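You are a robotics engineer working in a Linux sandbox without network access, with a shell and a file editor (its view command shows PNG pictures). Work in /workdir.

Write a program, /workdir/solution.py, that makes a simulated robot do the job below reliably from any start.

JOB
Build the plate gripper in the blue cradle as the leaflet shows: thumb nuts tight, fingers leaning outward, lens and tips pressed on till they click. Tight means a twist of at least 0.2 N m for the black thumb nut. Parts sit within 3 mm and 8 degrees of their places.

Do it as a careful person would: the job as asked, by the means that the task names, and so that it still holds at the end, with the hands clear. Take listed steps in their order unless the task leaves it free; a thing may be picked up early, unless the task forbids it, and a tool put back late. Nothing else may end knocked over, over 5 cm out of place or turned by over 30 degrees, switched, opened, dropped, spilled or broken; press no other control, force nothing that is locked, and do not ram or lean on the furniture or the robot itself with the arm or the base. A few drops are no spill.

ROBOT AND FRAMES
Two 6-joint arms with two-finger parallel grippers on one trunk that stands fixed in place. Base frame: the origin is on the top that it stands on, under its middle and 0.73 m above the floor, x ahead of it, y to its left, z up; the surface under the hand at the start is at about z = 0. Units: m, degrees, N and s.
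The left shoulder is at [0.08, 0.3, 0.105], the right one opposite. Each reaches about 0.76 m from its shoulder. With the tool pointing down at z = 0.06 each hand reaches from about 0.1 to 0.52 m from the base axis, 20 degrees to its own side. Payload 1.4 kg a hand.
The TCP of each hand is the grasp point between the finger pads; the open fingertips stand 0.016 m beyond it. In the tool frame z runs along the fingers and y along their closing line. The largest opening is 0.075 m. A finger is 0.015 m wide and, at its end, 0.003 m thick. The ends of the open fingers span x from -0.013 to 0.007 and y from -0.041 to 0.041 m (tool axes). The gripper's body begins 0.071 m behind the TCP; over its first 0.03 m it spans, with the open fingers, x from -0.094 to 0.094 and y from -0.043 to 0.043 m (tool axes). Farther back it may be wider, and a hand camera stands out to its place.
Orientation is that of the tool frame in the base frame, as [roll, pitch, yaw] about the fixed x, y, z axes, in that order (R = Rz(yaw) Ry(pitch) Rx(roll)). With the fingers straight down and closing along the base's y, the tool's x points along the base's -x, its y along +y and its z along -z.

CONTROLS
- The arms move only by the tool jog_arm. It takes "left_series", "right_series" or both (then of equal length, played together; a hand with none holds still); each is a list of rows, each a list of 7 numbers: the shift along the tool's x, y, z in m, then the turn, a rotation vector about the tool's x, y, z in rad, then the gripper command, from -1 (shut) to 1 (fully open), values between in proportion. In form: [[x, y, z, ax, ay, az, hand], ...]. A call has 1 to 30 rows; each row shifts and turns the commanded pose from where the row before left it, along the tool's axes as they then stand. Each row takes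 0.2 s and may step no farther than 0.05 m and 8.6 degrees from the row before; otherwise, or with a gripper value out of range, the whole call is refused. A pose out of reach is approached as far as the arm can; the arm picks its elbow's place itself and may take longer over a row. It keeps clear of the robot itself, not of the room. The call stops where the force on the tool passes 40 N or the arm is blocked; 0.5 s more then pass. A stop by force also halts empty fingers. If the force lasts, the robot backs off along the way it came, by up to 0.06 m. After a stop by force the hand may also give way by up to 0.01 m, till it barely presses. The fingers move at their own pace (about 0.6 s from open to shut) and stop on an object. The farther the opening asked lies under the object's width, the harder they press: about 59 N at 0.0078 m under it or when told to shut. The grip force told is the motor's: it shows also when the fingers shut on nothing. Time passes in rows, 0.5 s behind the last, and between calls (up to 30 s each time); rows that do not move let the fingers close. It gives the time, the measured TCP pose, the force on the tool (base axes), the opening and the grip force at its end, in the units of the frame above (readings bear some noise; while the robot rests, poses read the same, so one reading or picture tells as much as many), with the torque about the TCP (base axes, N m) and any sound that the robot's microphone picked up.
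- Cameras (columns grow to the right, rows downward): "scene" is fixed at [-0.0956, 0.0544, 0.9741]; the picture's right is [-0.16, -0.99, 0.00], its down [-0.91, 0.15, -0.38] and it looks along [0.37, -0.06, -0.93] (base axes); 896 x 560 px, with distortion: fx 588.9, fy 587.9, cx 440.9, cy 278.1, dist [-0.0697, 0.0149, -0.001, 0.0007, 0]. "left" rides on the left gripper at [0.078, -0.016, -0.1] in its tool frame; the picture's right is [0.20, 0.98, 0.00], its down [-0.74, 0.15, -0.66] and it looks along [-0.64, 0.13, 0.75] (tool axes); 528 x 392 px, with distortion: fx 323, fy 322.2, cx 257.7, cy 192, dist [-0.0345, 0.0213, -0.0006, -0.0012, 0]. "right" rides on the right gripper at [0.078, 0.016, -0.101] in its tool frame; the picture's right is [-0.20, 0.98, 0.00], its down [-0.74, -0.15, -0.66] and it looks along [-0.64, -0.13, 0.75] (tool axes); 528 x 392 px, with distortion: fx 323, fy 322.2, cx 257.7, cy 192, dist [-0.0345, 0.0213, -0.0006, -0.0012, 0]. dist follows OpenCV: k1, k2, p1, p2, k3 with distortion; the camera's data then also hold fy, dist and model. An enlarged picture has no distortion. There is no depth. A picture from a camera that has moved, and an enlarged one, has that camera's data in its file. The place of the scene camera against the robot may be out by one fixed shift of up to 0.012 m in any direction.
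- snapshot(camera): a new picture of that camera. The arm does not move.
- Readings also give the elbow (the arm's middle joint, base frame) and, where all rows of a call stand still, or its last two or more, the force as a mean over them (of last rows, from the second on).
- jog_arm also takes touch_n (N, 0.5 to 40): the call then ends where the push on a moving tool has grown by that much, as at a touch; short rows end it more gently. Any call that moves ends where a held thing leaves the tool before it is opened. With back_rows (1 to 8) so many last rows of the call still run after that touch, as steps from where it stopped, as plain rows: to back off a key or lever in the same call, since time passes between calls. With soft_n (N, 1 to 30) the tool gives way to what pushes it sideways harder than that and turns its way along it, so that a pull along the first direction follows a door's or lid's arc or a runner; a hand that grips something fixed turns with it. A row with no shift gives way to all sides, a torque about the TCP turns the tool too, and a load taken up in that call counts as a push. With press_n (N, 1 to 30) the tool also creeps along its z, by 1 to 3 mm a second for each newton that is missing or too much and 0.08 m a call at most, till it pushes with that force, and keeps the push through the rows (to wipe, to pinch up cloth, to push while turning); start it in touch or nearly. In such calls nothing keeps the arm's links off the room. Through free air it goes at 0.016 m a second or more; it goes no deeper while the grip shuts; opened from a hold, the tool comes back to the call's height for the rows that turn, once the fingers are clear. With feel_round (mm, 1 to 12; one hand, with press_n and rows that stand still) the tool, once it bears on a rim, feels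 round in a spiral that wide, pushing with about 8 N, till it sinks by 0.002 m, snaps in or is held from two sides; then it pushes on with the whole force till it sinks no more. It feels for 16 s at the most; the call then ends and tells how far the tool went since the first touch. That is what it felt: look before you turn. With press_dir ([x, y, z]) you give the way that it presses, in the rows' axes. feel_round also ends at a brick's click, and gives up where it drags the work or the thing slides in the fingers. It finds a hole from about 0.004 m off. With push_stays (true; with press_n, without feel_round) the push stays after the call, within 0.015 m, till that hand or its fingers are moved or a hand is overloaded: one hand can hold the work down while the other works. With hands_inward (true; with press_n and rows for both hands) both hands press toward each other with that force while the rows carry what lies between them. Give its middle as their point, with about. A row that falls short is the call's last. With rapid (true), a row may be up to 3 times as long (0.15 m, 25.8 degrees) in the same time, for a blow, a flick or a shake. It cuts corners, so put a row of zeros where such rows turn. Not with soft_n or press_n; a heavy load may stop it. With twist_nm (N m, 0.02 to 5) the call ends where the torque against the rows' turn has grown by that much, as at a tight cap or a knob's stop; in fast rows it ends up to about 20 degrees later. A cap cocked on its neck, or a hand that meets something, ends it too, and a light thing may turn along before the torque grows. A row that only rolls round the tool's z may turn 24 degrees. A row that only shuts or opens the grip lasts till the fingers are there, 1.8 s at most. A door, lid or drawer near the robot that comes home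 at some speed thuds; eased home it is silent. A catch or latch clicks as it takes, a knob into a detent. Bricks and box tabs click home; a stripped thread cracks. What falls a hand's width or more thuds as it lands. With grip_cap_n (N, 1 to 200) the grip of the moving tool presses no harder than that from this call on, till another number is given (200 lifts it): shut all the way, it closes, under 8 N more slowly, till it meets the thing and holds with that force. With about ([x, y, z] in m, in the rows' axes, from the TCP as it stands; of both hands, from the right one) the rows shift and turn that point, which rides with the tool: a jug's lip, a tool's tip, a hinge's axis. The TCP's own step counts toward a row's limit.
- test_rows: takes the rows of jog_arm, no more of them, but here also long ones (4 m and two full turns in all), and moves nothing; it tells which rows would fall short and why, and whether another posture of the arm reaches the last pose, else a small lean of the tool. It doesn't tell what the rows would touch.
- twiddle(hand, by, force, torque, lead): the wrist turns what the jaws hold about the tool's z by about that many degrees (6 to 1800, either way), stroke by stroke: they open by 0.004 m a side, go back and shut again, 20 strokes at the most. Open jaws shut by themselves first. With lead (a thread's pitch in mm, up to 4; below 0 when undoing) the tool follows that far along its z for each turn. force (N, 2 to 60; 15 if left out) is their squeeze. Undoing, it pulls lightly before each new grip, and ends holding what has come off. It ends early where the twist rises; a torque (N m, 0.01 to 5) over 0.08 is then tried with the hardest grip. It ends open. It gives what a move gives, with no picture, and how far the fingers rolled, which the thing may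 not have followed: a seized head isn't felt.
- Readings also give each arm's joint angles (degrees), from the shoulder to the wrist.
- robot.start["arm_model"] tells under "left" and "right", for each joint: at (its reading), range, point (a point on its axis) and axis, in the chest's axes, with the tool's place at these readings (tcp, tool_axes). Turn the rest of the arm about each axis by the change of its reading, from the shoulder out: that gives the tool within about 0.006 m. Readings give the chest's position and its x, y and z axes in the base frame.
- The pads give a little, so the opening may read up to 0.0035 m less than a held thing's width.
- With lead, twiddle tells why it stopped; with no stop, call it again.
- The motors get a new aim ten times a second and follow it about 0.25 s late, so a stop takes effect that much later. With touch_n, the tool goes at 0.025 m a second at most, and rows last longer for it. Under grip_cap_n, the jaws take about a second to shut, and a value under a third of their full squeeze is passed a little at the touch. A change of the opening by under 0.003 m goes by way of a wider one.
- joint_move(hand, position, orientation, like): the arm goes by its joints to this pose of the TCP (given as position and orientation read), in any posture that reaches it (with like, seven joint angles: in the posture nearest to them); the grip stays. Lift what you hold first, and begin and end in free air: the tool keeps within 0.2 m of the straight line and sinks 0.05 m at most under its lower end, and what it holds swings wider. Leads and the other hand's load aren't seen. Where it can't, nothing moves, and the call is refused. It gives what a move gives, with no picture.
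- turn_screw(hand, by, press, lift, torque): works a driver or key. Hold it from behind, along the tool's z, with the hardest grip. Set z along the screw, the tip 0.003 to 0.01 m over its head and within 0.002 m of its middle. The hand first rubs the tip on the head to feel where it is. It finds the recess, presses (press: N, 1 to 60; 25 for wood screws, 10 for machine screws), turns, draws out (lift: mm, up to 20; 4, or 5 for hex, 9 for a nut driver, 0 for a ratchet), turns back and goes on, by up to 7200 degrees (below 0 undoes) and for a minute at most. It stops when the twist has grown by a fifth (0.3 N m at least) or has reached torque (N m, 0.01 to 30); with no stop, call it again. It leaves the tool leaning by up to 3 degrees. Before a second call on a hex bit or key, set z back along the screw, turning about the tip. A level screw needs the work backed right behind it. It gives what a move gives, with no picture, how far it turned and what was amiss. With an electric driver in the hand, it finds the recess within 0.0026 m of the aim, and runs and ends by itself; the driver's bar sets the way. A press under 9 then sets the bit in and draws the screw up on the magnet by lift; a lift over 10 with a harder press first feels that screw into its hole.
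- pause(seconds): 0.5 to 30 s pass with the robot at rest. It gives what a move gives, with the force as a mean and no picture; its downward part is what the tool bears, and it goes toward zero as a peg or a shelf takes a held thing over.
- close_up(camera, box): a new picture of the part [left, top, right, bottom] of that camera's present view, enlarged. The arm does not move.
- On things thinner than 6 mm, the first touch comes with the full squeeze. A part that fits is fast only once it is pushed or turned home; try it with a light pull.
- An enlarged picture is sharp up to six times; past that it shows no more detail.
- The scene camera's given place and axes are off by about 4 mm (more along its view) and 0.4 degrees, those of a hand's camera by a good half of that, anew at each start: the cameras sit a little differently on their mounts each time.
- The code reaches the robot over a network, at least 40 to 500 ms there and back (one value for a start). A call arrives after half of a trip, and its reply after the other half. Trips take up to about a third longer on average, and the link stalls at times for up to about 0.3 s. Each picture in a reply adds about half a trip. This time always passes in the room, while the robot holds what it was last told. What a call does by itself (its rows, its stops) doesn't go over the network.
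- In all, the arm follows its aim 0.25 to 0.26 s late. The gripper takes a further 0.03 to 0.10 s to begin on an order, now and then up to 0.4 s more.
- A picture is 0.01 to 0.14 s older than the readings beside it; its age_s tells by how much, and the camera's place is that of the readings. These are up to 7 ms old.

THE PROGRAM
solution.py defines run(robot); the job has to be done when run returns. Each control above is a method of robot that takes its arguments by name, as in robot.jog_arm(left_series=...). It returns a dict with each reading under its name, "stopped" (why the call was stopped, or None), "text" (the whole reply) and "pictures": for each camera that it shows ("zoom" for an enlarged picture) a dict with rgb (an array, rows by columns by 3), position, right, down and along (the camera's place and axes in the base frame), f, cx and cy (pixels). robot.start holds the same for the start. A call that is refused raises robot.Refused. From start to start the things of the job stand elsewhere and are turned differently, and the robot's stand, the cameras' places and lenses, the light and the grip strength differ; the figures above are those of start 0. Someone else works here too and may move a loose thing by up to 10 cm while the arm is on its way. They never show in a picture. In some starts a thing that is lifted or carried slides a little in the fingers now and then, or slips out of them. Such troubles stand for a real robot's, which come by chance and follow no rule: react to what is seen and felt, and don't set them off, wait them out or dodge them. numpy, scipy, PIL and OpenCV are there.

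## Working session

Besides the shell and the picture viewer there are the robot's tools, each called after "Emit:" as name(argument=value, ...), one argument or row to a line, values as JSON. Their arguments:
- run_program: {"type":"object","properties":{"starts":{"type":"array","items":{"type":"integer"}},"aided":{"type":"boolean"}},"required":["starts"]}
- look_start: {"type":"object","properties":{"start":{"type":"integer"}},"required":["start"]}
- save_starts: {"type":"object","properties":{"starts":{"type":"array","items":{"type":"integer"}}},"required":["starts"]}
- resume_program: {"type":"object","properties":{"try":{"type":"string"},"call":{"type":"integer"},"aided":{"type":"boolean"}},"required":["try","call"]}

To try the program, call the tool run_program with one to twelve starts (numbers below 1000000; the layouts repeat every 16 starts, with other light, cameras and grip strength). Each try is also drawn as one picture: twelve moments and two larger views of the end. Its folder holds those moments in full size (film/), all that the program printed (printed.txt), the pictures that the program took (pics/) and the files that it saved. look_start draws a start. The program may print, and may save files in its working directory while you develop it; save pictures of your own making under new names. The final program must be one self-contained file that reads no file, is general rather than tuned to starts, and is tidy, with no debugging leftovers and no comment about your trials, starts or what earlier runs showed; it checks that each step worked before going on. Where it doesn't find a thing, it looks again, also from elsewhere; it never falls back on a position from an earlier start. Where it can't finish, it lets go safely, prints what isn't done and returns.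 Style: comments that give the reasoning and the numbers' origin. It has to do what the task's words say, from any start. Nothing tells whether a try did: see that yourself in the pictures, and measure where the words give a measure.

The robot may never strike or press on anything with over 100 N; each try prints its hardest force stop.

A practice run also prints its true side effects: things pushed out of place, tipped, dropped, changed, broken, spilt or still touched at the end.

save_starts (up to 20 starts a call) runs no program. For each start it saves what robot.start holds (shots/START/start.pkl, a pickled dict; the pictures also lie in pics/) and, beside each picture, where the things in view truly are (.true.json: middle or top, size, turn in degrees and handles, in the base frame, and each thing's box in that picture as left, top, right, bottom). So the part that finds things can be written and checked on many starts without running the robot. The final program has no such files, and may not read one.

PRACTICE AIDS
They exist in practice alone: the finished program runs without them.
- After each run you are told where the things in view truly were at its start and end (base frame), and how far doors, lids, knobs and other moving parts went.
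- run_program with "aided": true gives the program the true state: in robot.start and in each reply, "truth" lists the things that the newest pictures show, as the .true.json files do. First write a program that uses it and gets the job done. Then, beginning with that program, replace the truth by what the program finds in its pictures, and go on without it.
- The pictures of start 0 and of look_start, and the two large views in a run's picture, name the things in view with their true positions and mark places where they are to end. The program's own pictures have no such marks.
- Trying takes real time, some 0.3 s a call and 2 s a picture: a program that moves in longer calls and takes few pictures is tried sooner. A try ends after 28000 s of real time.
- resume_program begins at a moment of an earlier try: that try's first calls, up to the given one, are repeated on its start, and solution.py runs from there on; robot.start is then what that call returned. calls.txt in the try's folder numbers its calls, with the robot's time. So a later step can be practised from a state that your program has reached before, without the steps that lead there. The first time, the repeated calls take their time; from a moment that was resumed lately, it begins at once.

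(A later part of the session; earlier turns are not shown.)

```bash
cd /workdir; cat src/d_parts.py src/e_arm.py src/f_table.py
```

```text
from c_vision import *  # build: skip


# ----------------------------------------------------------------------------
# The things of the job, measured in close-ups (mm; origin in the middle of the
# underside, x along the long side). Undersides are drawn 0.4 mm high, since
# their rounded edge shows there.
# ----------------------------------------------------------------------------

FOOT = .4
BOTH = (1, -1)

CRADLE = Shape(
    [box(0, 200, 70, FOOT, 8, 5, rho=.6), box(0, 60, 44, 8, 22, 1.5, rho=.5), slot(0, 44.8, 28.8, 8.5, 22, 1.4)]
    + [box(67 * s, 25.9, 39.8, 8, 42.1, rho=.6) for s in BOTH] + [peg(60 * s, 5.9, 42.1, 49.2, 1.1) for s in BOTH]
    + [peg(91 * s, 8.6, 8, 9.5, y=25 * t) for s in BOTH for t in BOTH], 2.5)

SHAPES = {
    "motor": Shape(
        [box(0, 44, 28, z0, z1, rho=.8) for z0, z1 in ((FOOT, 6.1), (6.1, 27.3), (27.3, 34))]
        + [peg(0, 15.9, 34, 39.4, 1.2), box(0, 9, 5, 39.4, 50.2, chamfer=1.05)], 1.2),
    "housing": Shape(
        [box(0, 180, 52, FOOT, 24.4, 4, rho=.6), slot(0, 132, 43.8, 17, 24.4), slot(0, 132, 35.6, 7.9, 17),
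         bore(0, 16.9, FOOT, 7.9, 1)] + [peg(78 * s, 5.6, 24.4, 40.2, 1) for s in BOTH]
        + [bore(60 * s, 6.9, FOOT, 7.9, 1) for s in BOTH], 2.5),
    "disc": Shape(
        [peg(0, 32, FOOT, 8, rho=.4), slot(0, 9.7, 5.7, FOOT, 8, .8)]
        + [peg(11.5 * s, 5, 8, 15.2, 1) for s in BOTH], .8),
    "slider": Shape(
        [box(0, 42, 42.6, FOOT, 7, 2, rho=.5), slot(-12, 6, 24, FOOT, 7, .95),
         box(9, 14, 16, 7, 22, chamfer=.8), box(9, 8, 12, 22, 34, chamfer=1.2)], 1),
    "cover": Shape(
        [box(0, 180, 52, FOOT, 6, 4, rho=.6), peg(0, 22, 6, 19.8), peg(0, 14, 19.8, 27.1, 1)]
        + [slot(29 * s, 24.9, 17.4, FOOT, 6, 1) for s in BOTH] + [bore(78 * s, 6.7, FOOT, 6, 1) for s in BOTH], 2),
    "nut": Shape([peg(0, 14, FOOT, 4), peg(0, 24, 4.2, 16, rho=.3), bore(0, 6.5, FOOT, 16, .75)], .8),
    "lens": Shape(
        [peg(0, 22, FOOT, 9.2), lathe([(22, 9.2), (22, 11.4), (20.9, 13), (18.4, 14.9), (13, 16.4), (6, 17)])], .8),
    "finger": Shape(
        [box(0, 24, 24, FOOT, 13, 2, rho=.4), box(0, 24, 24, 13, 17, 2, rho=.7),
         ([rect(0, 0, 15.7, 13.9, 17), rect(11.33, 0, 17.34, 13.9, 40.6), rect(14, 0, 12, 13.9, 52.6)], 1, .8),
         peg(14, 7.9, 52.6, 63.9, 1.2)], 1),
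    "tip": Shape([peg(0, 17, FOOT, 12.5), lathe([(17, 12.5), (17, 15), (12, 17.6)])], .8),
}

# One jaw in the tool frame: z, then the span along x, then inner and outer face beyond half the opening.
JAW = [(-68, -94, 7, 3.6, 31), (-54.8, -66, 7, 3, 25), (-14.1, -29.9, 6.8, 1.1, 7.8), (12.7, -6, 6.7, -.15, 3)]


@functools.lru_cache(64)
def jaws(width, rails=False):
    """The gripper at an opening; the rails are what else of it the hand's camera sees."""
    lofts = [([rect((x0 + x1) / 2, s * (width / MM + y0 + y1) / 2, x1 - x0, y1 - y0, z)
               for z, x0, x1, y0, y1 in JAW[0 if rails else 1:]], 1, 0) for s in BOTH]
    return Shape(lofts + [box(-42, 104, 150, -100, -61)] * rails, 50 if rails else 1)
from d_parts import *  # build: skip


class Trouble(Exception):
    """A step did not work; the text says what was seen or felt."""


# ----------------------------------------------------------------------------
# One arm. Its readings are off by a fixed angle in each joint, by some play and
# by some sag, all of which calibrate() finds. Its joints stay behind their
# command by their friction, so each command is set ahead by a lag that is
# learnt on the way.
# ----------------------------------------------------------------------------

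STIFFNESS = np.array([80, 80, 80, 10, 10, 10.])  # N m / rad: torque read against lag, pressing on the table
SCATTER = np.array([.22, .15, .2, .12, .12, .12]) * DEG  # of where a joint stops: its friction varies along its way
FULL_OPENING = .075
ROW_SHIFT, ROW_TURN = .04, 7.5 * DEG  # safely under the limits of a row
PICTURE = np.array([528, 392])
SHIFT_ONLY = np.diag([1., 1, 1, 0, 0, 0])


class Arm:
    # Rows: joint offsets, play, sag for each metre of lever, twist of the camera's mount, shift of the base.
    PRIOR = np.outer([0, 1, 0, 0, 0], np.array([.17, .05, .05, .08, .15, .1]) * DEG)
    SPREAD = np.array([np.array([1.5, 1, 1, 4, 1.5, 1.5]) * DEG, np.full(6, .06 * DEG),
                       np.array([.01, 1, 1, 2, 2, .01]) * DEG, [.5 * MM] * 3 + [.25 * DEG] * 3, np.full(6, .03)])

    def __init__(self, robot, hand):
        self.robot, self.hand, self.told_base, self.reply = robot, hand, BASES[hand], robot.start
        self.side = 1 if hand == "left" else -1
        self.lens = robot.start["pictures"][hand]
        self.told_mount = inv(read_pose(robot.start, hand)) @ camera_pose(self.lens)
        self.mount, self.errors = self.told_mount, self.PRIOR.copy()
        self.command = self.home = self.read = inverse(self.told_base, read_pose(robot.start, hand))
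        self.aim, self.synced, self.sounds = FULL_OPENING, False, []
        # How far each joint stays behind its command, going up and going down: on average, and where it last stopped.
        self.lags = np.outer(BOTH, [.45, .8, .9, .65, .7, .55]) * DEG
        self.last_way, self.last_lag = np.zeros(6), np.zeros(6)
        self.weight, self.burden = 0.0, np.zeros(3)  # of what it holds, and where that lies in the tool frame

    # -- where it is ---------------------------------------------------------

    @property
    def base(self):
        return self.told_base + self.errors[4, :3]

    @property
    def width(self):
        return self.reply[self.hand + "_grip_width"]

    @property
    def force(self):
        return np.array(self.reply.get(self.hand + "_mean force", self.reply[self.hand + "_wrist_force"]))

    def levers(self, q):
        """How far the hand sinks for each radian of each joint."""
        T, points, axes = chain(self.base, q)
        middle = points[..., 5:, :] + .06 * T[..., None, :3, 2]
        return -np.cross(axes, middle - points)[..., 2]

    def terms(self, read, command):
        """What the first three rows of the errors are multiplied with."""
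        return np.array([np.ones(6), -np.tanh((command - read) / (.3 * DEG)), self.levers(read)])

    def true(self, read, command):
        return read + (self.errors[:3] * self.terms(read, command)).sum(0)

    def as_read(self, q):
        return q - self.errors[0] - self.errors[2] * self.levers(q)

    @property
    def q(self):
        return self.true(self.read, self.command)

    @property
    def tool(self):
        return forward(self.base, self.q)

    @property
    def camera_in_tool(self):
        return nudge(self.mount, np.zeros(3), self.errors[3])

    def solve(self, T, margin=3 * DEG):
        """Joint angles for tool poses; NaN where a joint would come within the margin of its end."""
        q = inverse(self.base, T)
        read = q - self.errors[0]
        ok = ((read > LIMITS[:, 0] + margin) & (read < LIMITS[:, 1] - margin)).all(-1)
        ok &= q[..., 1] > -35 * DEG  # farther back, the elbow leaves the room that the cameras have seen
        return np.where(ok[..., None], q, np.nan)

    # -- moving --------------------------------------------------------------

    def take(self, reply, swung=True):
        """Note a reply. Unless it was swung, the first joint's motor only wanders in its play, and the arm stays."""
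        before, self.reply, self.read = self.read, reply, inverse(self.told_base, read_pose(reply, self.hand))
        if not swung and abs(self.read[0] - before[0]) < .3 * DEG:
            self.read[0] = before[0]
        self.sounds += [str(v) for k, v in reply.items() if "sound" in k or "microphone" in k]

    def sync(self):
        """Rows only add to the commanded pose; a move by the joints sets it to a known one."""
        T = forward(self.told_base, self.read)
        angles = Rotation.from_matrix(T[:3, :3]).as_euler("xyz", degrees=True)
        self.command, self.synced = self.read, True
        try:
            self.take(self.robot.joint_move(hand=self.hand, position=T[:3, 3].tolist(), orientation=angles.tolist()))
        except self.robot.Refused:
            self.synced = False

    def send(self, commands, **options):
        """Play joint commands as rows. Returns why the call was cut short, if it was."""
        path = [self.command]
        for q in np.reshape(commands, (-1, 6)).clip(LIMITS[:, 0] + .4 * DEG, LIMITS[:, 1] - .4 * DEG):
            d = gap(forward(self.base, path[-1]), forward(self.base, q))
            size = max(np.linalg.norm(d[:3]) / ROW_SHIFT, np.linalg.norm(d[3:]) / ROW_TURN,
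                       np.abs(q - path[-1]).max() / (1.2 * ROW_TURN))
            path += list(np.linspace(path[-1], q, int(size) + 2)[1:])
        T = forward(self.base, path)
        grip = float(np.clip(2 * self.aim / FULL_OPENING - 1, -1, 1))
        rows = [np.r_[d[:3, 3], rotvec(d[:3, :3])].round(8).tolist() + [grip] for d in inv(T[:-1]) @ T[1:]]
        for i in range(0, len(rows), 30):
            reply = self.robot.jog_arm(**{self.hand + "_series": rows[i:i + 30]}, **options)
            self.take(reply, np.ptp(path, axis=0)[0] > .05 * DEG or abs(self.width - reply[self.hand + "_grip_width"]) > MM)
            self.command = path[min(i + 30, len(rows))]
            hook.moved(self, path[i:i + 31])  # build: skip
            if self.reply["stopped"] or any("out of reach" in key for key in self.reply):
                self.command, self.synced = self.read, False
                return self.reply["stopped"] or "the arm fell short"
        return None

    def pushing(self, q, force, point):
        """How far the commands must lead the joints for a force (base axes) at a point of the tool."""
        return force @ jacobian(self.base, q, move(forward(self.base, q), point))[:3] / STIFFNESS

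    def holding(self, q):
        """The command that would hold a posture if there were no friction."""
        return self.as_read(q) + self.pushing(q, self.weight * EZ, self.burden)

    def lag(self, way):
        """The lag for joints that go up (1) or down (-1); for those at rest (0), the middle of their friction."""
        return self.lags.mean(0) + way * (self.lags[0] - self.lags[1]) / 2

    def play(self, commands, way, rest, **options):
        """Send commands. With a rest, wait for the slow wrist, then ease off so that no joint creeps on."""
        before = self.q
        stopped = self.send(commands + (commands[-1:] * 2 + [rest] if rest is not None else commands[-1:]), **options)
        if stopped:
            raise Trouble(stopped)
        if rest is None:
            self.last_way = np.zeros(6)
            return
        lag, moved = commands[-1] - self.holding(self.q), np.abs(self.q - before) > .12 * DEG
        most = way * self.lag(way) + 1.3 * DEG  # beyond that, something other than friction holds the joint
        self.last_lag = np.where(way != 0, way * np.minimum(way * lag + ~moved * .1 * DEG, most), self.last_lag)
        self.last_way = np.where(way != 0, way, self.last_way)
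        self.lags += .2 * (lag - self.lags) * (np.array(BOTH)[:, None] == way) * (moved & (way * lag < most))

    def follow(self, path, forces=None, point=np.zeros(3), ease=True, **options):
        """Go through true joint angles, one a row, pushing with the forces (base axes) at a point of the tool."""
        last, way, commands = self.q, np.zeros(6), []
        for i, q in enumerate(path):
            moved = np.abs(q - last) > .1 * DEG
            way, last = np.where(moved, np.sign(q - last), way), np.where(moved, q, last)
            commands.append(self.holding(q) + self.lag(way) + (0 if forces is None else self.pushing(q, forces[i], point)))
        self.play(commands, way, self.holding(path[-1]) + self.lag(0) if ease else None, **options)

    def shove(self, step):
        """Turn some joints by small angles; the others keep their command and stay put."""
        way, goal = np.sign(step), self.holding(self.q + step)
        lag = np.where(way == self.last_way, self.last_lag, self.lag(way))
        self.play([np.where(way, goal + lag, self.command)], way, np.where(way, goal + self.lag(0), self.command))

    def line(self, T, step=8 * MM):
        """Postures on the straight way to a pose, one a row."""
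        start = self.tool
        d = gap(start, T)
        rows = int(max(np.linalg.norm(d[:3]) / step, np.linalg.norm(d[3:]) / (4 * DEG))) + 1
        Q = self.solve(np.array([blend(start, T, (i + 1) / rows) for i in range(rows)]), .5 * DEG)
        if np.isnan(Q).any():
            raise Trouble("the %s hand cannot reach that far" % self.hand)
        return list(Q)

    def miss(self, T, point, tolerance):
        """The way to the pose T at a point of the tool, and the joints' effect, both in units of the tolerance.

        The tolerance is level and in height (mm), and of tilt and yaw (degrees). All but the height count as
        they will be when the shoulder has put the height right.
        """
        tool, scale = self.tool, np.array(tolerance)[[0, 0, 1, 2, 2, 3]] * np.repeat([MM, DEG], 3)
        way = np.r_[move(T, point) - move(tool, point), gap(tool, T)[3:]]
        J, rest = jacobian(self.base, self.q, move(tool, point)), np.eye(6)
        rest[:, 2] -= J[:, 1] / J[2, 1] - np.eye(6)[2]
        return rest @ way / scale, rest @ J / scale[:, None]

    def within(self, T, point, tolerance):
        way = self.miss(T, point, tolerance)[0]
        return max(np.hypot(*way[:2]), abs(way[2]), np.hypot(*way[3:5]), abs(way[5])) < 1

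    def settle(self, T, point, tolerance, tries=12):
        """Bring the tool to the pose T. Every joint that moves adds its scatter, so few are moved."""
        if np.linalg.norm(gap(self.tool, T)[:3]) > 7 * MM:
            self.follow(self.line(T, 5 * MM))
        for _ in range(tries):
            if self.within(T, point, tolerance):
                return True
            way, J = self.miss(T, point, tolerance)
            if max(abs(way[2]), np.hypot(*way[3:5]), abs(way[5])) > 1:  # these first; the wrist trims the rest later
                way[:2], J[:2] = way[:2] / 3, J[:2] / 3
            options = []
            for chosen in itertools.product((0, 1), repeat=6):
                A = J * chosen
                step = np.linalg.solve(A.T @ A + np.eye(6) / (2 * DEG) ** 2, A.T @ way)
                options.append((np.sum((way - A @ step) ** 2) + np.sum((A * SCATTER) ** 2), step))
            step = min(options, key=lambda option: option[0])[1]
            log("    trim", way, step / DEG)  # build: skip
            if not step.any():
                break
            self.shove(step)
        return self.within(T, point, tolerance)

    def grip(self, aim, **options):
        self.aim = aim
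        return self.send([self.command], **options)

    def release(self, aim):
        """Open, and stop pushing and carrying, so that the hand stays where it is."""
        self.aim, self.weight = aim, 0.0
        self.send([self.holding(self.q) + self.lag(0)] * 2)

    # -- looking -------------------------------------------------------------

    def look(self, points=None, least=88):
        """The hand camera's view, enlarged round the points if there are any."""
        box = np.r_[0, 0, PICTURE]
        if points is not None:
            X = move(inv(self.tool @ self.camera_in_tool), points)
            u = X[:, :2] / np.maximum(X[:, 2:], .01) * self.lens["f"] + [self.lens["cx"], self.lens["cy"]]
            u = u.clip(0, PICTURE)
            size = PICTURE * np.clip(((np.ptp(u, axis=0) + 24) / PICTURE).max(), least / PICTURE[0], 1)
            corner = ((u.min(0) + u.max(0) - size) / 2).clip(0, PICTURE - size)
            box = np.r_[corner, corner + size]
        picture = self.robot.close_up(camera=self.hand, box=[int(round(b)) for b in box])["pictures"]["zoom"]
        return HandView(self, picture)


class HandView(View):
    """A hand camera's view, with the readings that it was taken at."""

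    def __init__(self, arm, picture):
        super().__init__(picture, np.eye(4))
        self.arm, self.command, self.jaws = arm, arm.command, jaws(round(arm.width, 4), rails=True)
        self.read = np.r_[arm.read[0], inverse(arm.told_base, camera_pose(picture) @ inv(arm.told_mount))[1:]]
        self.renew()

    def renew(self):
        self.tool = forward(self.arm.base, self.arm.true(self.read, self.command))
        self.place(self.tool @ self.arm.camera_in_tool, [(self.jaws, self.tool)])
        return self


class Sighting:
    """The cradle's pose as a hand camera saw it."""

    def __init__(self, view, T, information):
        self.arm, self.read, self.terms = view.arm, view.read, view.arm.terms(view.read, view.command)
        self.seen = view.to_camera @ T
        J = jacobian(self.arm.base, view.read, T[:3, 3])
        noise = np.linalg.inv(information + loose(50, 50, 20, 20)) + np.linalg.inv(loose(.15, .2, .1, .05))
        self.weight = np.linalg.inv(noise + J @ J.T * (.05 * DEG) ** 2)


def calibrate(arms, sightings, cradle):
    """Fit the arms' errors and the cradle's pose: it is fixed, and flat on the table."""
    n = Arm.PRIOR.size
    prior = np.r_[np.ones(3), np.tile(Arm.SPREAD.ravel(), len(arms)) ** -2]
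    for turn in range(5):
        H = np.diag(prior)
        g = prior * np.concatenate([np.zeros(3)] + [(arm.errors - Arm.PRIOR).ravel() for arm in arms])
        for i, arm in enumerate(arms):  # at the start the fingertips lie within some 3 mm of their reading
            q, J = arm.true(arm.home, arm.home), np.zeros((3, len(prior)))
            p = forward(arm.base, q)[:3, 3]
            columns = [jacobian(arm.base, q, p) * t for t in arm.terms(arm.home, arm.home)]
            J[:, 3 + n * i:3 + n * (i + 1)] = np.hstack(columns + [0 * SHIFT_ONLY, SHIFT_ONLY])[:3]
            H += J.T @ J / .003 ** 2
            g += J.T @ (p - forward(arm.told_base, arm.home)[:3, 3]) / .003 ** 2
        for s in sightings:
            q = s.read + (s.arm.errors[:3] * s.terms).sum(0)
            tool = forward(s.arm.base, q)
            T = tool @ s.arm.camera_in_tool @ s.seen
            Jq, R = jacobian(s.arm.base, q, T[:3, 3]), tool[:3, :3]
            Jm = np.block([[R, np.cross(R.T, T[:3, 3] - tool[:3, 3]).T], [0 * R, R]])
            J, first = np.zeros((6, len(prior))), 3 + n * arms.index(s.arm)
            J[[0, 1, 5], [0, 1, 2]] = -1
            J[:, first:first + n] = np.hstack([Jq * t for t in s.terms] + [Jm, SHIFT_ONLY])
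            r = gap(cradle, T)
            W = s.weight / (1 + (turn > 1) * r @ s.weight @ r / 20)  # a bad fit counts for little
            H += J.T @ W @ J
            g += J.T @ W @ r
        x = -np.linalg.solve(H, g)
        cradle = flat(*(cradle[:2, 3] + x[:2]), yaw_of(cradle) + x[2])
        for arm, dx in zip(arms, x[3:].reshape(len(arms), *Arm.PRIOR.shape)):
            arm.errors = arm.errors + dx
    return cradle
from e_arm import *  # build: skip


# ----------------------------------------------------------------------------
# Colours and the table. Colours are ratios of red to green and of green to
# blue, taken against the brown table, which cancels each camera's cast.
# ----------------------------------------------------------------------------

TABLE_TINT = np.array([.18, .22])
HUES = {"red": (-30, 22), "orange": (38, 67), "gold": (67, 100), "green": (125, 180), "blue": (-160, -110)}


def colours(view):
    """Masks of the view's pixels by colour; 'plain' is all that has no hue and is not bare table."""
    if "colours" not in view.cache:
        L = np.log(cv2.GaussianBlur(view.rgb, (0, 0), .9).astype(np.float32) + 10)
        tint, light = L[..., :2] - L[..., 1:], L.mean(2)
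        free = ~view.mask(view.hiders, 4)
        pixels = np.dstack(np.meshgrid(*map(np.arange, view.rgb.shape[1::-1])))
        near = np.linalg.norm(view.ground(pixels) - view.eye, axis=2) < .42
        brown = free & (np.linalg.norm(tint - TABLE_TINT, axis=2) < .17) & (tint.sum(2) > .15)
        sample = brown & near if (brown & near).sum() > 9000 else brown if brown.sum() > 9000 else free | True
        reddest = sample & (tint.sum(2) >= np.median(tint.sum(2)[sample]))  # the walls are paler
        a, b = np.moveaxis(tint - (np.median(tint[reddest], 0) if brown.sum() > 9000 else TABLE_TINT), 2, 0)
        light -= np.median(light[reddest])
        vivid, hue = np.hypot(a, b) > np.where(a + b < 0, .5, .3), np.arctan2(b, a) / DEG
        masks = {name: free & vivid & (hue > low) & (hue <= high) for name, (low, high) in HUES.items()}
        gx, gy = view.gradient(.7)
        edgy = (gx * gx + gy * gy).sum(2) > .06 ** 2
        masks["black"] = free & ~vivid & (light < -.65)
        masks["table"] = free & ~vivid & ~edgy & (a + b > -.15) & (light > -.65) & (light < .4)
        masks["pale"] = free & ~vivid & (a + b < -.15) & (light > -.1)
        masks["plain"] = free & ~masks["table"] & ~(cv2.dilate(vivid.astype(np.uint8), np.ones((7, 7))) > 0)
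        masks["free"] = free
        view.cache["colours"] = masks
    return view.cache["colours"]


CELL = .005
GRID = np.dstack(np.meshgrid(np.arange(-.3, 1, CELL), np.arange(-.9, .8, CELL), [0.0], indexing="ij"))
BOARD = np.array([.42, .193, .265])  # width, depth and height of the leaflet on its stand


def ground_map(views, colour):
    """How many of the views show that colour where each cell of the table's plane lies."""
    count = np.zeros(GRID.shape[:2], np.float32)
    for view in views:
        mask = colours(view)[colour].astype(np.uint8)
        if colour == "table":  # only the large piece in the foreground, not a like patch of wall behind an edge
            n, label, stats, _ = cv2.connectedComponentsWithStats(cv2.erode(mask, np.ones((3, 3))), connectivity=4)
            mask = (label > 0) & (stats[:, 4] > 150)[label]
        seen = cv2.remap(mask.astype(np.uint8), view.px(GRID).astype(np.float32), None, cv2.INTER_NEAREST)
        count += seen * (np.linalg.norm(GRID - view.eye, axis=2) < .85)
    return count


def find_leaflet(table, pale):
    """Pose of the middle of the leaflet's lower edge (x leads into it), and how well it matched.

    That edge is a pale strip as wide as the leaflet, with table in front and at both ends.
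    """
    paper = (pale > table).astype(np.float32) - (table > pale)
    x, y = np.meshgrid(*[np.arange(-54, 55) * CELL] * 2, indexing="ij")
    best = (-1, None)
    for yaw in np.arange(-80, 81, 2) * DEG:
        u, v = x * np.cos(yaw) + y * np.sin(yaw), np.abs(y * np.cos(yaw) - x * np.sin(yaw))
        inside, wide = v < BOARD[0] / 2, v < BOARD[0] / 2 + .03
        parts = (inside & (u > 0) & (u < .02), inside & (u < 0) & (u > -.02), wide & ~inside & (u > 0) & (u < .025))
        kernel = sum(w * part / part.sum() for w, part in zip((.4, -.3, -.3), parts))
        score = cv2.filter2D(paper, -1, kernel.astype(np.float32), borderType=cv2.BORDER_CONSTANT)
        i = np.unravel_index(score.argmax(), score.shape)
        best = max(best, (score[i], flat(*GRID[i][:2], yaw)), key=lambda b: b[0])
    return best[::-1]
```

```bash
cd /workdir; cat src/g_kinds.py src/h_room.py src/j_plan.py
```

```text
from f_table import *  # build: skip


# ----------------------------------------------------------------------------
# What the leaflet says about each kind of part, and how to hold it
# ----------------------------------------------------------------------------

DOWN = np.diag([-1.0, 1.0, -1.0])
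TIP_Z = 14.5 * MM  # the fingertips meet the table with the TCP this high
ALONG, ACROSS, ANY = (0, 180), (90, 270), tuple(range(0, 360, 15))
TILTS = (-12, 0, 8, 16, 24, 32, 40, 48)
WEIGHTS = {"motor": 1.6, "housing": 3.5, "cover": 1.4}  # N, by the wrist's reading; the rest weigh too little to matter


class Grasp:
    """A pose of the tool in a part's frame. Grasps of one family differ only by the part's symmetry."""

    def __init__(self, G, width, cost, family, fits):
        self.G, self.width, self.cost, self.family, self.fits = G, width, cost, family, fits


class Kind:
    """grips: (x of the middle, height of the fingertips, width, headings, cost, fit for mounting), in mm.

    A heading is the direction from the hand's camera to the fingers; they close
    across it and may tilt about their closing line. seats: (x, z, yaw) in the
    frame of the part below. entry and clear: how far over its seat the part's
    close fit begins, and where it is clear of all that is below; rest: where
    a thread or a catch stops it.
    """

    def __init__(self, name, title, colour, period, grips, below, seats, entry, clear=0, rest=0):
        self.name, self.title, self.colour, self.shape = name, title, colour, SHAPES[name]
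        self.period, self.below, self.entry, self.clear = period, below, entry * MM, max(entry, clear) * MM
        self.seats = [flat(x * MM, 0, yaw * DEG, z * MM) for x, z, yaw in seats]
        self.blocks = blocks_of(HOUSING_BLOCKS if name == "housing" else self.shape.lofts)
        self.rest, self.weight = rest * MM, WEIGHTS.get(name, 0.0)
        self.height = self.shape.corners[:, 2].max()
        self.ends = np.outer(BOTH, EX) * self.shape.corners[:, 0].max() * (.8 if period else 0)
        self.swing = min(MM / max(self.ends[0, 0], 1e-9), 5 * DEG)  # the yaw that moves its ends by 1 mm
        self.grasps = []
        for i, (x, z, width, headings, cost, fits) in enumerate(grips):
            for heading, tilt in itertools.product(headings, TILTS):
                s, c = np.sin(tilt * DEG), np.cos(tilt * DEG)
                R = spin(2, heading * DEG) @ spin(1, -tilt * DEG) @ DOWN
                pad = np.array([(5 * s - 1) * MM, 0, TIP_Z - 4 * MM])  # on the part's axis
                low = 4 * MM * c + max((6.7 * MM - pad[0]) * s, (-6 * MM - pad[0]) * s)  # down to the lowest corner
                G = pose(R, np.array([x * MM, 0, z * MM + low]) - R @ pad)
                family = (i, tilt, heading % period if period else 0)
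                self.grasps.append(Grasp(G, width * MM, cost + ((tilt - 6) / 22) ** 2, family, fits))

    def twin(self, T, like):
        """Of the poses that the part's symmetry makes alike, the one nearest to like."""
        turn = yaw_of(inv(T) @ like)
        period = self.period * DEG
        return T @ flat(0, 0, np.round(turn / period) * period if period else turn)


def blocks_of(lofts):
    """A box or an upright cylinder round each solid loft: middle, half sizes and corner radius."""
    blocks = []
    for sections, sign, _ in lofts:
        points = np.concatenate(sections) * MM
        half = np.ptp(points, axis=0) / 2
        if sign > 0:
            blocks.append([*(points.min(0) + half), *half, half[0] if len(sections[0]) in (16, 32) else 0])
    return np.array(blocks)


HOUSING_BLOCKS = (
    [box(0, 180, 52, 0, 8)] + [box(0, 132, 8.2, 8, 17, y=21.9 * s) for s in BOTH]
    + [box(0, 132, 4.1, 17, 24.4, y=24 * s) for s in BOTH] + [box(78 * s, 24, 52, 8, 24.4) for s in BOTH]
    + [peg(78 * s, 5.6, 24.4, 40.2) for s in BOTH])

KINDS = {kind.name: kind for kind in (  # in the leaflet's order
    Kind("motor", "drive motor", "plain", 180,
         [(0, 19, 28, ALONG, 0, True), (0, 19, 44, ACROSS, .2, True)], "cradle", [(0, 8, 0)], 14),
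    Kind("housing", "housing", "plain", 180,
         [(x, 8, 52, ALONG, abs(x) / 20, x == 0) for x in (0, 30, -30)], "cradle", [(0, 42, 0)], 7.2, 16.2),
    Kind("disc", "crank disc", "gold", 180, [(0, 1.8, 32, ANY, 0, True)], "motor", [(0, 42, 0)], 8.2),
    Kind("slider", "jaw slider", "red", 360,
         [(9, 9.5, 16, ALONG, 0, True), (9, 9.5, 14, ACROSS, .1, True)],
         "housing", [(23.5, 17, 0), (-23.5, 17, 180)], 7.4),
    Kind("cover", "cover", "plain", 180, [(0, 8.5, 22, ANY, 0, True)], "housing", [(0, 24.4, 0)], 15.8, 26.6),
    Kind("nut", "thumb nut", "black", 0, [(0, 5, 24.6, ANY, 0, True)], "housing", [(78, 30.4, 0), (-78, 30.4, 0)], 9.8, rest=6.6),
    Kind("lens", "lamp lens", "green", 0, [(0, 2.5, 22, ANY, 0, True)], "cover", [(0, 20, 0)], 7.2, rest=3.5),
    Kind("finger", "finger", "plain", 360,
         [(0, 5, 24, ALONG, 0, True), (7, 25, 13.9, ALONG, .8, True), (14, 54.5, 7.9, ANY, 2, False)],
         "slider", [(9, 22, 0)], 12),
    Kind("tip", "finger tip", "orange", 0, [(0, 2.5, 17, ANY, 0, True)], "finger", [(14, 52.6, 0)], 11.3, rest=4),
)}
CRADLE_BLOCKS = blocks_of(CRADLE.lofts[:7])
NEEDED = {"motor": 1, "housing": 1, "disc": 1, "slider": 2, "cover": 1, "nut": 2, "lens": 1, "finger": 2, "tip": 2}
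from g_kinds import *  # build: skip


# ----------------------------------------------------------------------------
# What stands where, and ways for the arms between it all
# ----------------------------------------------------------------------------

class Part:
    def __init__(self, kind, T, score=1.0):
        self.kind, self.T, self.score = kind, T, score
        self.seat = None  # once it is mounted

    @property
    def solid(self):
        return self.kind.shape, self.T


class Seat:
    """A place for a part on the part below, or on the cradle."""

    def __init__(self, below, offset):
        self.below, self.offset = below, offset


@functools.lru_cache(64)
def hand_points(width):
    """Points on both faces of the jaws, as x, y, z and radius in the tool frame."""
    z, x0, x1, y0, y1 = np.array(JAW).T
    points = []
    for level in (TIP_Z / MM, 10, 5, 0, -6, -14, -24, -34, -44, -54, -64):
        low, high, inner, outer = (np.interp(level, z, v) for v in (x0, x1, y0, y1))
        for x in np.linspace(low, high, int((high - low) / (5 if level > -15 else 11)) + 2):
            points += [(x, s * (width / MM / 2 + y), level, 0) for s in BOTH for y in (inner, outer)]
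    return np.array(points) * MM


# Balls round the gripper's body (tool frame, mm), and round the robot's camera pole (base frame, m).
BODY = np.array([(x, y, -86, 21) for x in (-78, -44, -8) for y in (-28, 0, 28)]
                + [(-44, 0, -120, 38), (-44, 0, -150, 38), (20, 0, -110, 12), (50, 0, -108, 12)]) * MM
POLE = np.array([(.02, 0, .02, .065), (.02, 0, .075, .05)]
                + [(.02 - .3 * t, 0, .075 + t, .04) for t in np.arange(.04, .5, .04)])


def arm_balls(arm, Q):
    """Balls round the gripper's body, the camera and the links (the last seven) for each posture."""
    T, P, axes = chain(arm.base, Q)
    local = np.r_[BODY, [[.081, arm.mount[1, 3], -.103, .02]]]
    links = [P[:, 4] - .035 * axes[:, 4], P[:, 3]] + [P[:, 3] + t * (P[:, 2] - P[:, 3]) for t in (.25, .5, .75, 1)]
    links += [P[:, 2] + t * (P[:, 1] - P[:, 2]) for t in (.25, .5, .75, 1)] + [P[:, 0] + .04 * EZ]
    radii = np.r_[local[:, 3], .048, .042, .04, .04, .045, .05, .045, .04, .04, .045, .045]
    return np.concatenate([move(T, local[:, :3]), np.stack(links, 1)], 1), radii, len(local)


def block_distance(points, block, T):
    p = np.abs(move(inv(T).astype(np.float32), points) - block[:3].astype(np.float32))
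    x, y, z = p[..., 0] - (block[3] - block[6]), p[..., 1] - (block[4] - block[6]), p[..., 2] - block[5]
    side = np.hypot(np.maximum(x, 0), np.maximum(y, 0)) + np.minimum(np.maximum(x, y), 0) - block[6]
    return np.hypot(np.maximum(side, 0), np.maximum(z, 0)) + np.minimum(np.maximum(side, z), 0)


PARKED = 35


def stance(arm, azimuth):
    """The drawn-in posture for looking over the table; the azimuth counts outward, in degrees."""
    return np.array([arm.side * azimuth, -15, 108, 84, 0, 0]) * DEG + arm.errors[0]


class Room:
    def __init__(self, arms):
        self.arms, self.parts = arms, []
        self.cradle = self.leaflet = None
        self.outline = None  # the table's edges as rows (nx, ny, d); walls stand behind some of them
        self.floor = 0.0  # raised while the parts' places are not known

    def solids(self, skip=()):
        return [(CRADLE, self.cradle)] + [p.solid for p in self.parts if p not in skip]

    def mounted(self):
        return [p for p in self.parts if p.seat]

    def pose_of(self, seat):
        return (seat.below.T if seat.below else self.cradle) @ seat.offset

    def clearance(self, arm, Q, width, held=None, skip=(), also=(), floor=None, now=False):
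        """The least distance, for each posture, of arm and held part from all else.

        held: (kind, pose in the tool); also: further (blocks, pose) pairs to keep clear of. The other
        arm is taken as it stands now, or else as parked.
        """
        Q = np.reshape(Q, (-1, 6))
        result, ok = np.full(len(Q), -1.0), ~np.isnan(Q).any(1)
        if not ok.any():
            return result
        balls, radii, n = arm_balls(arm, Q[ok])
        local = hand_points(round(width, 3))[:, :3]
        if held:
            local = np.r_[local, move(held[1], held[0].shape.P[::max(1, len(held[0].shape.P) // 200)])]
        fine = move(forward(arm.base, Q[ok]), local).astype(np.float32)
        X = np.concatenate([fine, balls[:, :-5].astype(np.float32)], 1)
        r = np.r_[np.zeros(len(local)), radii[:-5]].astype(np.float32)
        least = (X[..., 2] - r).min(1) - (self.floor if floor is None else floor)
        things = [(CRADLE_BLOCKS, self.cradle)] + [(p.kind.blocks, p.T) for p in self.parts if p not in skip]
        low, high = (X - r[:, None]).min(1) - .03, (X + r[:, None]).max(1) + .03
        for blocks, T in things + list(also):
            for block, middle in zip(blocks, move(T, blocks[:, :3])):
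                size = np.abs(T[:3, :3]) @ block[3:6]
                i = np.flatnonzero(((middle + size > low) & (middle - size < high)).all(1))
                if len(i):
                    least[i] = np.minimum(least[i], (block_distance(X[i], block, T) - r).min(1))
        # The leaflet, the walls and the robot itself are known less well, and get extra room.
        X, r = np.concatenate([fine[:, ::3], balls[:, :-5]], 1), np.r_[np.zeros(len(local[::3])), radii[:-5]]
        lean = np.arctan2(BOARD[1], BOARD[2])
        board = np.array([.1, 0, .16, .1, BOARD[0] / 2 + .008, .175, 0])
        least = np.minimum(least, (block_distance(X, board, self.leaflet @ pose(spin(1, lean))) - r).min(1) - .008)
        inside = -(X[..., :2] @ self.outline[:, :2].T + self.outline[:, 2]).max(-1) - r
        home = .2 - np.linalg.norm(X[..., :2] - arm.base[:2], axis=-1) - r
        least = np.minimum(least, np.maximum(inside, home).min(1))
        other = next(a for a in self.arms if a is not arm)
        q = other.q if now else stance(other, PARKED)
        centres, sizes, _ = arm_balls(other, q[None])
        fingers = move(forward(other.base, q), [-.03, 0, -.035])
        others = np.r_[POLE, np.c_[centres[0], sizes + .015], [[*fingers, .075]]]
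        for ball in others:
            least = np.minimum(least, (np.linalg.norm(X - ball[:3], axis=-1) - r).min(1) - ball[3])
        own = len(r) - len(radii[:-5]) + n  # the hand against its own upper arm and base
        for k in range(-5, 0):
            apart = np.linalg.norm(X[:, :own] - balls[:, k, None], axis=-1) - r[:own] - radii[k]
            least = np.minimum(least, apart.min(1))
        result[ok] = least
        return result

    def reach(self, arm, T):
        """Joint angles for each pose, the tool leant away from the shoulder as little as it must be."""
        T = np.reshape(T, (-1, 4, 4))
        d = T[:, :3, 3] - arm.base
        H = spin(2, np.arctan2(d[:, 1], d[:, 0]))[:, None]
        R = H @ spin(1, -np.arange(0, 50, 2) * DEG) @ np.swapaxes(H, -1, -2) @ T[:, None, :3, :3]
        Q = arm.solve(pose(R, T[:, None, :3, 3]), 2.5 * DEG)
        return Q[np.arange(len(Q)), np.isnan(Q).any(-1).argmin(1)]

    def rise(self, arm, q, height):
        """Postures from q straight up, drawing in a little where the arm is stretched."""
        T = forward(arm.base, q)
        steps = np.linspace(0, height, int(height / .012) + 2)[1:, None]
        for inward in (0, .4, .8):
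            Q = self.reach(arm, shifted(T, steps * (EZ + inward * unit((arm.base - T[:3, 3]) * [1, 1, 0]))))
            if not np.isnan(Q).any():
                return [q] + list(Q) * bool(height)
        return None

    def route(self, arm, goal, width, held=None, skip=()):
        """A way to the goal: up, across by the joints, and down; as low as leaves 15 mm of room."""
        start, best = arm.q, (-1, None)
        z0, z1 = forward(arm.base, np.array([start, goal]))[:, 2, 3]
        ends = self.clearance(arm, [start, goal], width, held, skip, now=True)
        vias = [[], [.5], [0, 1]]
        for via, level in itertools.product(vias, (None, 0, .02, .045, .07, .1, .135, .17)):
            if level is None:
                up, down = [start], [goal]
            else:
                top = max(z0, z1, level + min(z0, z1)) + .2 * level
                up, down = self.rise(arm, start, top - z0), self.rise(arm, goal, top - z1)
            if up is None or down is None:
                continue
            stops = [up[-1]]
            for t in via:
                q = up[-1] + t * (down[-1] - up[-1])
                stops.append(np.r_[q[0], np.array([-12, 92, 78, 0]) * DEG, q[5]])
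            across = [q for a, b in zip(stops, stops[1:] + down[-1:]) for q in between(arm, a, b, bool(held))]
            path = up[1:] + up[-1:] * (len(up) > 1) + across + down[::-1] * (len(down) > 1)
            # Near its ends the way need only be as free as they are; the need grows with the distance from them.
            p = forward(arm.base, np.array([start] + path))[:, :3, 3]
            swung = np.abs(np.diff([start] + path, axis=0)).max(1) * .05
            gone = np.cumsum(np.maximum(np.linalg.norm(np.diff(p, axis=0)[:, :2], axis=1), swung))
            need = np.minimum(.015, np.minimum(min(ends[0], .003) - .001 + .3 * gone,
                                               min(ends[1], .003) - .001 + .3 * (gone[-1] - gone)))
            spare = (self.clearance(arm, path, width, held, skip, now=True) - need).min()
            if spare >= 0:
                return path
            best = max(best, (spare, path), key=lambda b: b[0])
        if best[0] < -.009:
            raise Trouble("no free way for the %s arm" % arm.hand)
        return best[1]

    def viewpoints(self, arm, target, distances, width, held=None):
        """Free postures whose camera has the target in the open part of its picture, beyond the fingers."""
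        d = target - arm.base
        grid = np.array(list(itertools.product(range(-105, 106, 15), range(0, 46, 9), (-18, 0, 18), distances)))
        roll, lean, swing = grid[:, :3].T * DEG
        R = spin(2, np.arctan2(d[1], d[0])) @ spin(1, -lean) @ spin(0, swing) @ spin(2, roll) @ DOWN
        seen = arm.mount[:3, 3] + grid[:, 3:] * unit(np.array([-.38, .08 * arm.side, .92]))
        Q = arm.solve(pose(R, target - (R @ seen[..., None])[..., 0]), 5 * DEG)
        Q = Q[~np.isnan(Q).any(1)]
        return Q[self.clearance(arm, Q, width, held) > .02]


def between(arm, a, b, gently=False):
    """Postures from a to b by the joints, one a row, starting and ending slowly."""
    p = forward(arm.base, np.linspace(a, b, 9))[:, :3, 3]
    length = np.linalg.norm(np.diff(p, axis=0), axis=1).max() * 8
    turn = np.linalg.norm(rotvec(forward(arm.base, a)[:3, :3].T @ forward(arm.base, b)[:3, :3]))
    rows = max(length / (.024 if gently else .032), max(turn, np.abs(b - a).max()) / (6.3 * DEG))
    speed = np.minimum(np.minimum(np.arange(1, rows + 3), np.arange(1, rows + 3)[::-1]) / 2.5, 1)
    return list(a + np.cumsum(speed)[:, None] / speed.sum() * (b - a))
from i_survey import *  # build: skip


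# ----------------------------------------------------------------------------
# Choosing a hand and a grasp that suit both where a part is and where it goes
# ----------------------------------------------------------------------------

HOVER = 8 * MM  # over the first touch, for the first look at a seat
TAKE_GAPS, LEAVE_GAPS = (7 * MM, 4.5 * MM, 2.5 * MM), (3.5 * MM, 2 * MM)  # between each open jaw and the part


class Plan:
    """target is the part's pose at its destination; opening and release are the widths at both ends."""

    def __init__(self, cost, arm, part, grasp, opening, target, release):
        self.cost, self.arm, self.part, self.grasp = cost, arm, part, grasp
        self.opening, self.target, self.release = opening, target, release


class Planner(Surveyor):
    def ratings(self, arm, part, T, grasps, gaps, lift):
        """For each grasp of the part at the pose T: its cost (infinite if it cannot be done) and opening."""
        tools = T @ np.array([g.G for g in grasps])
        Q = arm.solve(shifted(tools[:, None], np.r_[0, np.linspace(.004, lift, 4)][:, None] * EZ), 4 * DEG)
        widths = np.array([g.width for g in grasps])
        costs, openings = np.full(len(grasps), np.inf), widths.copy()
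        reachable = ~np.isnan(Q).any((1, 2))
        for width, space in itertools.product(set(widths), gaps):
            i = np.flatnonzero(reachable & (widths == width) & (costs > .3))
            opening = min(width + 2 * space, FULL_OPENING)
            room = self.clearance(arm, Q[i, 1:], opening, skip=[part], floor=-1).reshape(-1, 4).min(1)
            own = self.clearance(arm, Q[i, 0], opening, skip=[part], also=[(part.kind.blocks, T)], floor=0)
            cost = (np.maximum(6 - room / MM, 0) / 3) ** 2 + (gaps[0] - space) / (4 * MM)
            better = (room > 1.2 * MM) & (own > .7 * MM) & (cost < costs[i])
            costs[i[better]], openings[i[better]] = cost[better], opening
        # A stretched arm is soft, and a joint near its end leaves no room for corrections.
        read = np.nan_to_num(Q) - arm.errors[0]
        spare = np.minimum(read - LIMITS[:, 0], LIMITS[:, 1] - read).min((1, 2)) / DEG
        radius = np.linalg.norm(tools[:, :2, 3] - arm.base[:2], axis=1)
        costs += (np.maximum(10 - spare, 0) / 8) ** 2 + (np.maximum(radius - .35, 0) / .2) ** 2
        return costs + (read[:, 0, 4] / (70 * DEG)) ** 2 + (read[:, 0, 5] / (250 * DEG)) ** 2, openings

    def takings(self, arm, part, T):
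        return self.ratings(arm, part, T, part.kind.grasps, TAKE_GAPS, part.kind.height + .004)

    def leavings(self, arm, part, T, mounting):
        """The best grasp of each family for leaving the part at T: family -> (cost, grasp, opening)."""
        kind = part.kind
        grasps = [g for g in kind.grasps if g.fits or not mounting]
        costs, openings = self.ratings(arm, part, T, grasps, LEAVE_GAPS, max(kind.clear + HOVER, .02))
        best = {}
        for i in np.argsort(-costs):
            if costs[i] < np.inf:
                best[grasps[i].family] = costs[i] + grasps[i].cost, grasps[i], openings[i]
        if mounting and kind.name == "nut":  # it needs room for strokes of half a turn: twelve headings
            for family, (cost, grasp, opening) in best.items():
                count = sum(c < np.inf for g, c in zip(grasps, costs) if g.family == family)
                best[family] = cost + (max(13 - count, 0) / 4) ** 2, grasp, opening
        return best

    def plans(self, arm, part, takings, T, leavings):
        plans = []
        for grasp, cost, opening in zip(part.kind.grasps, *takings):
            if cost < np.inf and grasp.family in leavings:
                more, last, release = leavings[grasp.family]
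                plans.append(Plan(cost * .6 + more, arm, part, grasp, opening, T @ last.G @ inv(grasp.G), release))
        return plans

    def plan(self, part, seat):
        """The best way to the seat, or else to a free spot from which there is a good one: (plan, is direct)."""
        takings = {arm: self.takings(arm, part, level(part.T)) for arm in self.arms}
        at_seat = {arm: self.leavings(arm, part, seat, True) for arm in self.arms}

        def cheapest(plans):
            return min(plans, key=lambda plan: plan.cost, default=Plan(np.inf, *[None] * 6))

        direct = cheapest(p for arm in self.arms for p in self.plans(arm, part, takings[arm], seat, at_seat[arm]))
        best = (direct.cost, direct, True)
        enough = DETOUR + 1 + min([way[0] for ways in at_seat.values() for way in ways.values()], default=np.inf)
        for i, T in enumerate(self.spots(part) if direct.cost > enough else []):
            first = cheapest(p for arm in self.arms if takings[arm][0].min() < np.inf
                             for p in self.plans(arm, part, takings[arm], T, self.leavings(arm, part, T, False)))
            if first.cost < np.inf:
                second = cheapest(p for arm in self.arms if at_seat[arm]
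                                  for p in self.plans(arm, part, self.takings(arm, part, T), seat, at_seat[arm]))
                best = min(best, (DETOUR + .3 * first.cost + second.cost, first, False), key=lambda b: b[0])
            if best[0] < enough + i / 4:  # the longer the search, the less choosy
                break
        if best[0] == np.inf:
            raise Trouble("neither hand can bring the %s to its place" % part.kind.title)
        return best[1:]

    def spots(self, part):
        """Poses on bare table, with 25 mm round the part, the handiest first."""
        spots = GRID[::8, ::8].reshape(-1, 3)
        radii = np.sort([np.linalg.norm(spots - arm.base, axis=1) for arm in self.arms], 0)
        order = np.abs(radii[0] - .28) + .6 * np.maximum(radii[1] - .42, 0)
        order += .15 * np.linalg.norm(spots - part.T[:3, 3], axis=1)
        turns = itertools.cycle(np.arange(0, 360, 15)[np.arange(24) * 7 % 24] * DEG)
        poses = (flat(*spots[i, :2], next(turns)) for i in np.argsort(order)[:150] for _ in range(2))
        free = (T for T in poses if self.on_table(move(T, 1.4 * part.kind.shape.corners)).all()
                and self.is_free(part.kind, T, [part], .025))
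        return itertools.islice(free, 40)


DETOUR = 3.5  # the cost of putting a part down on the way
```

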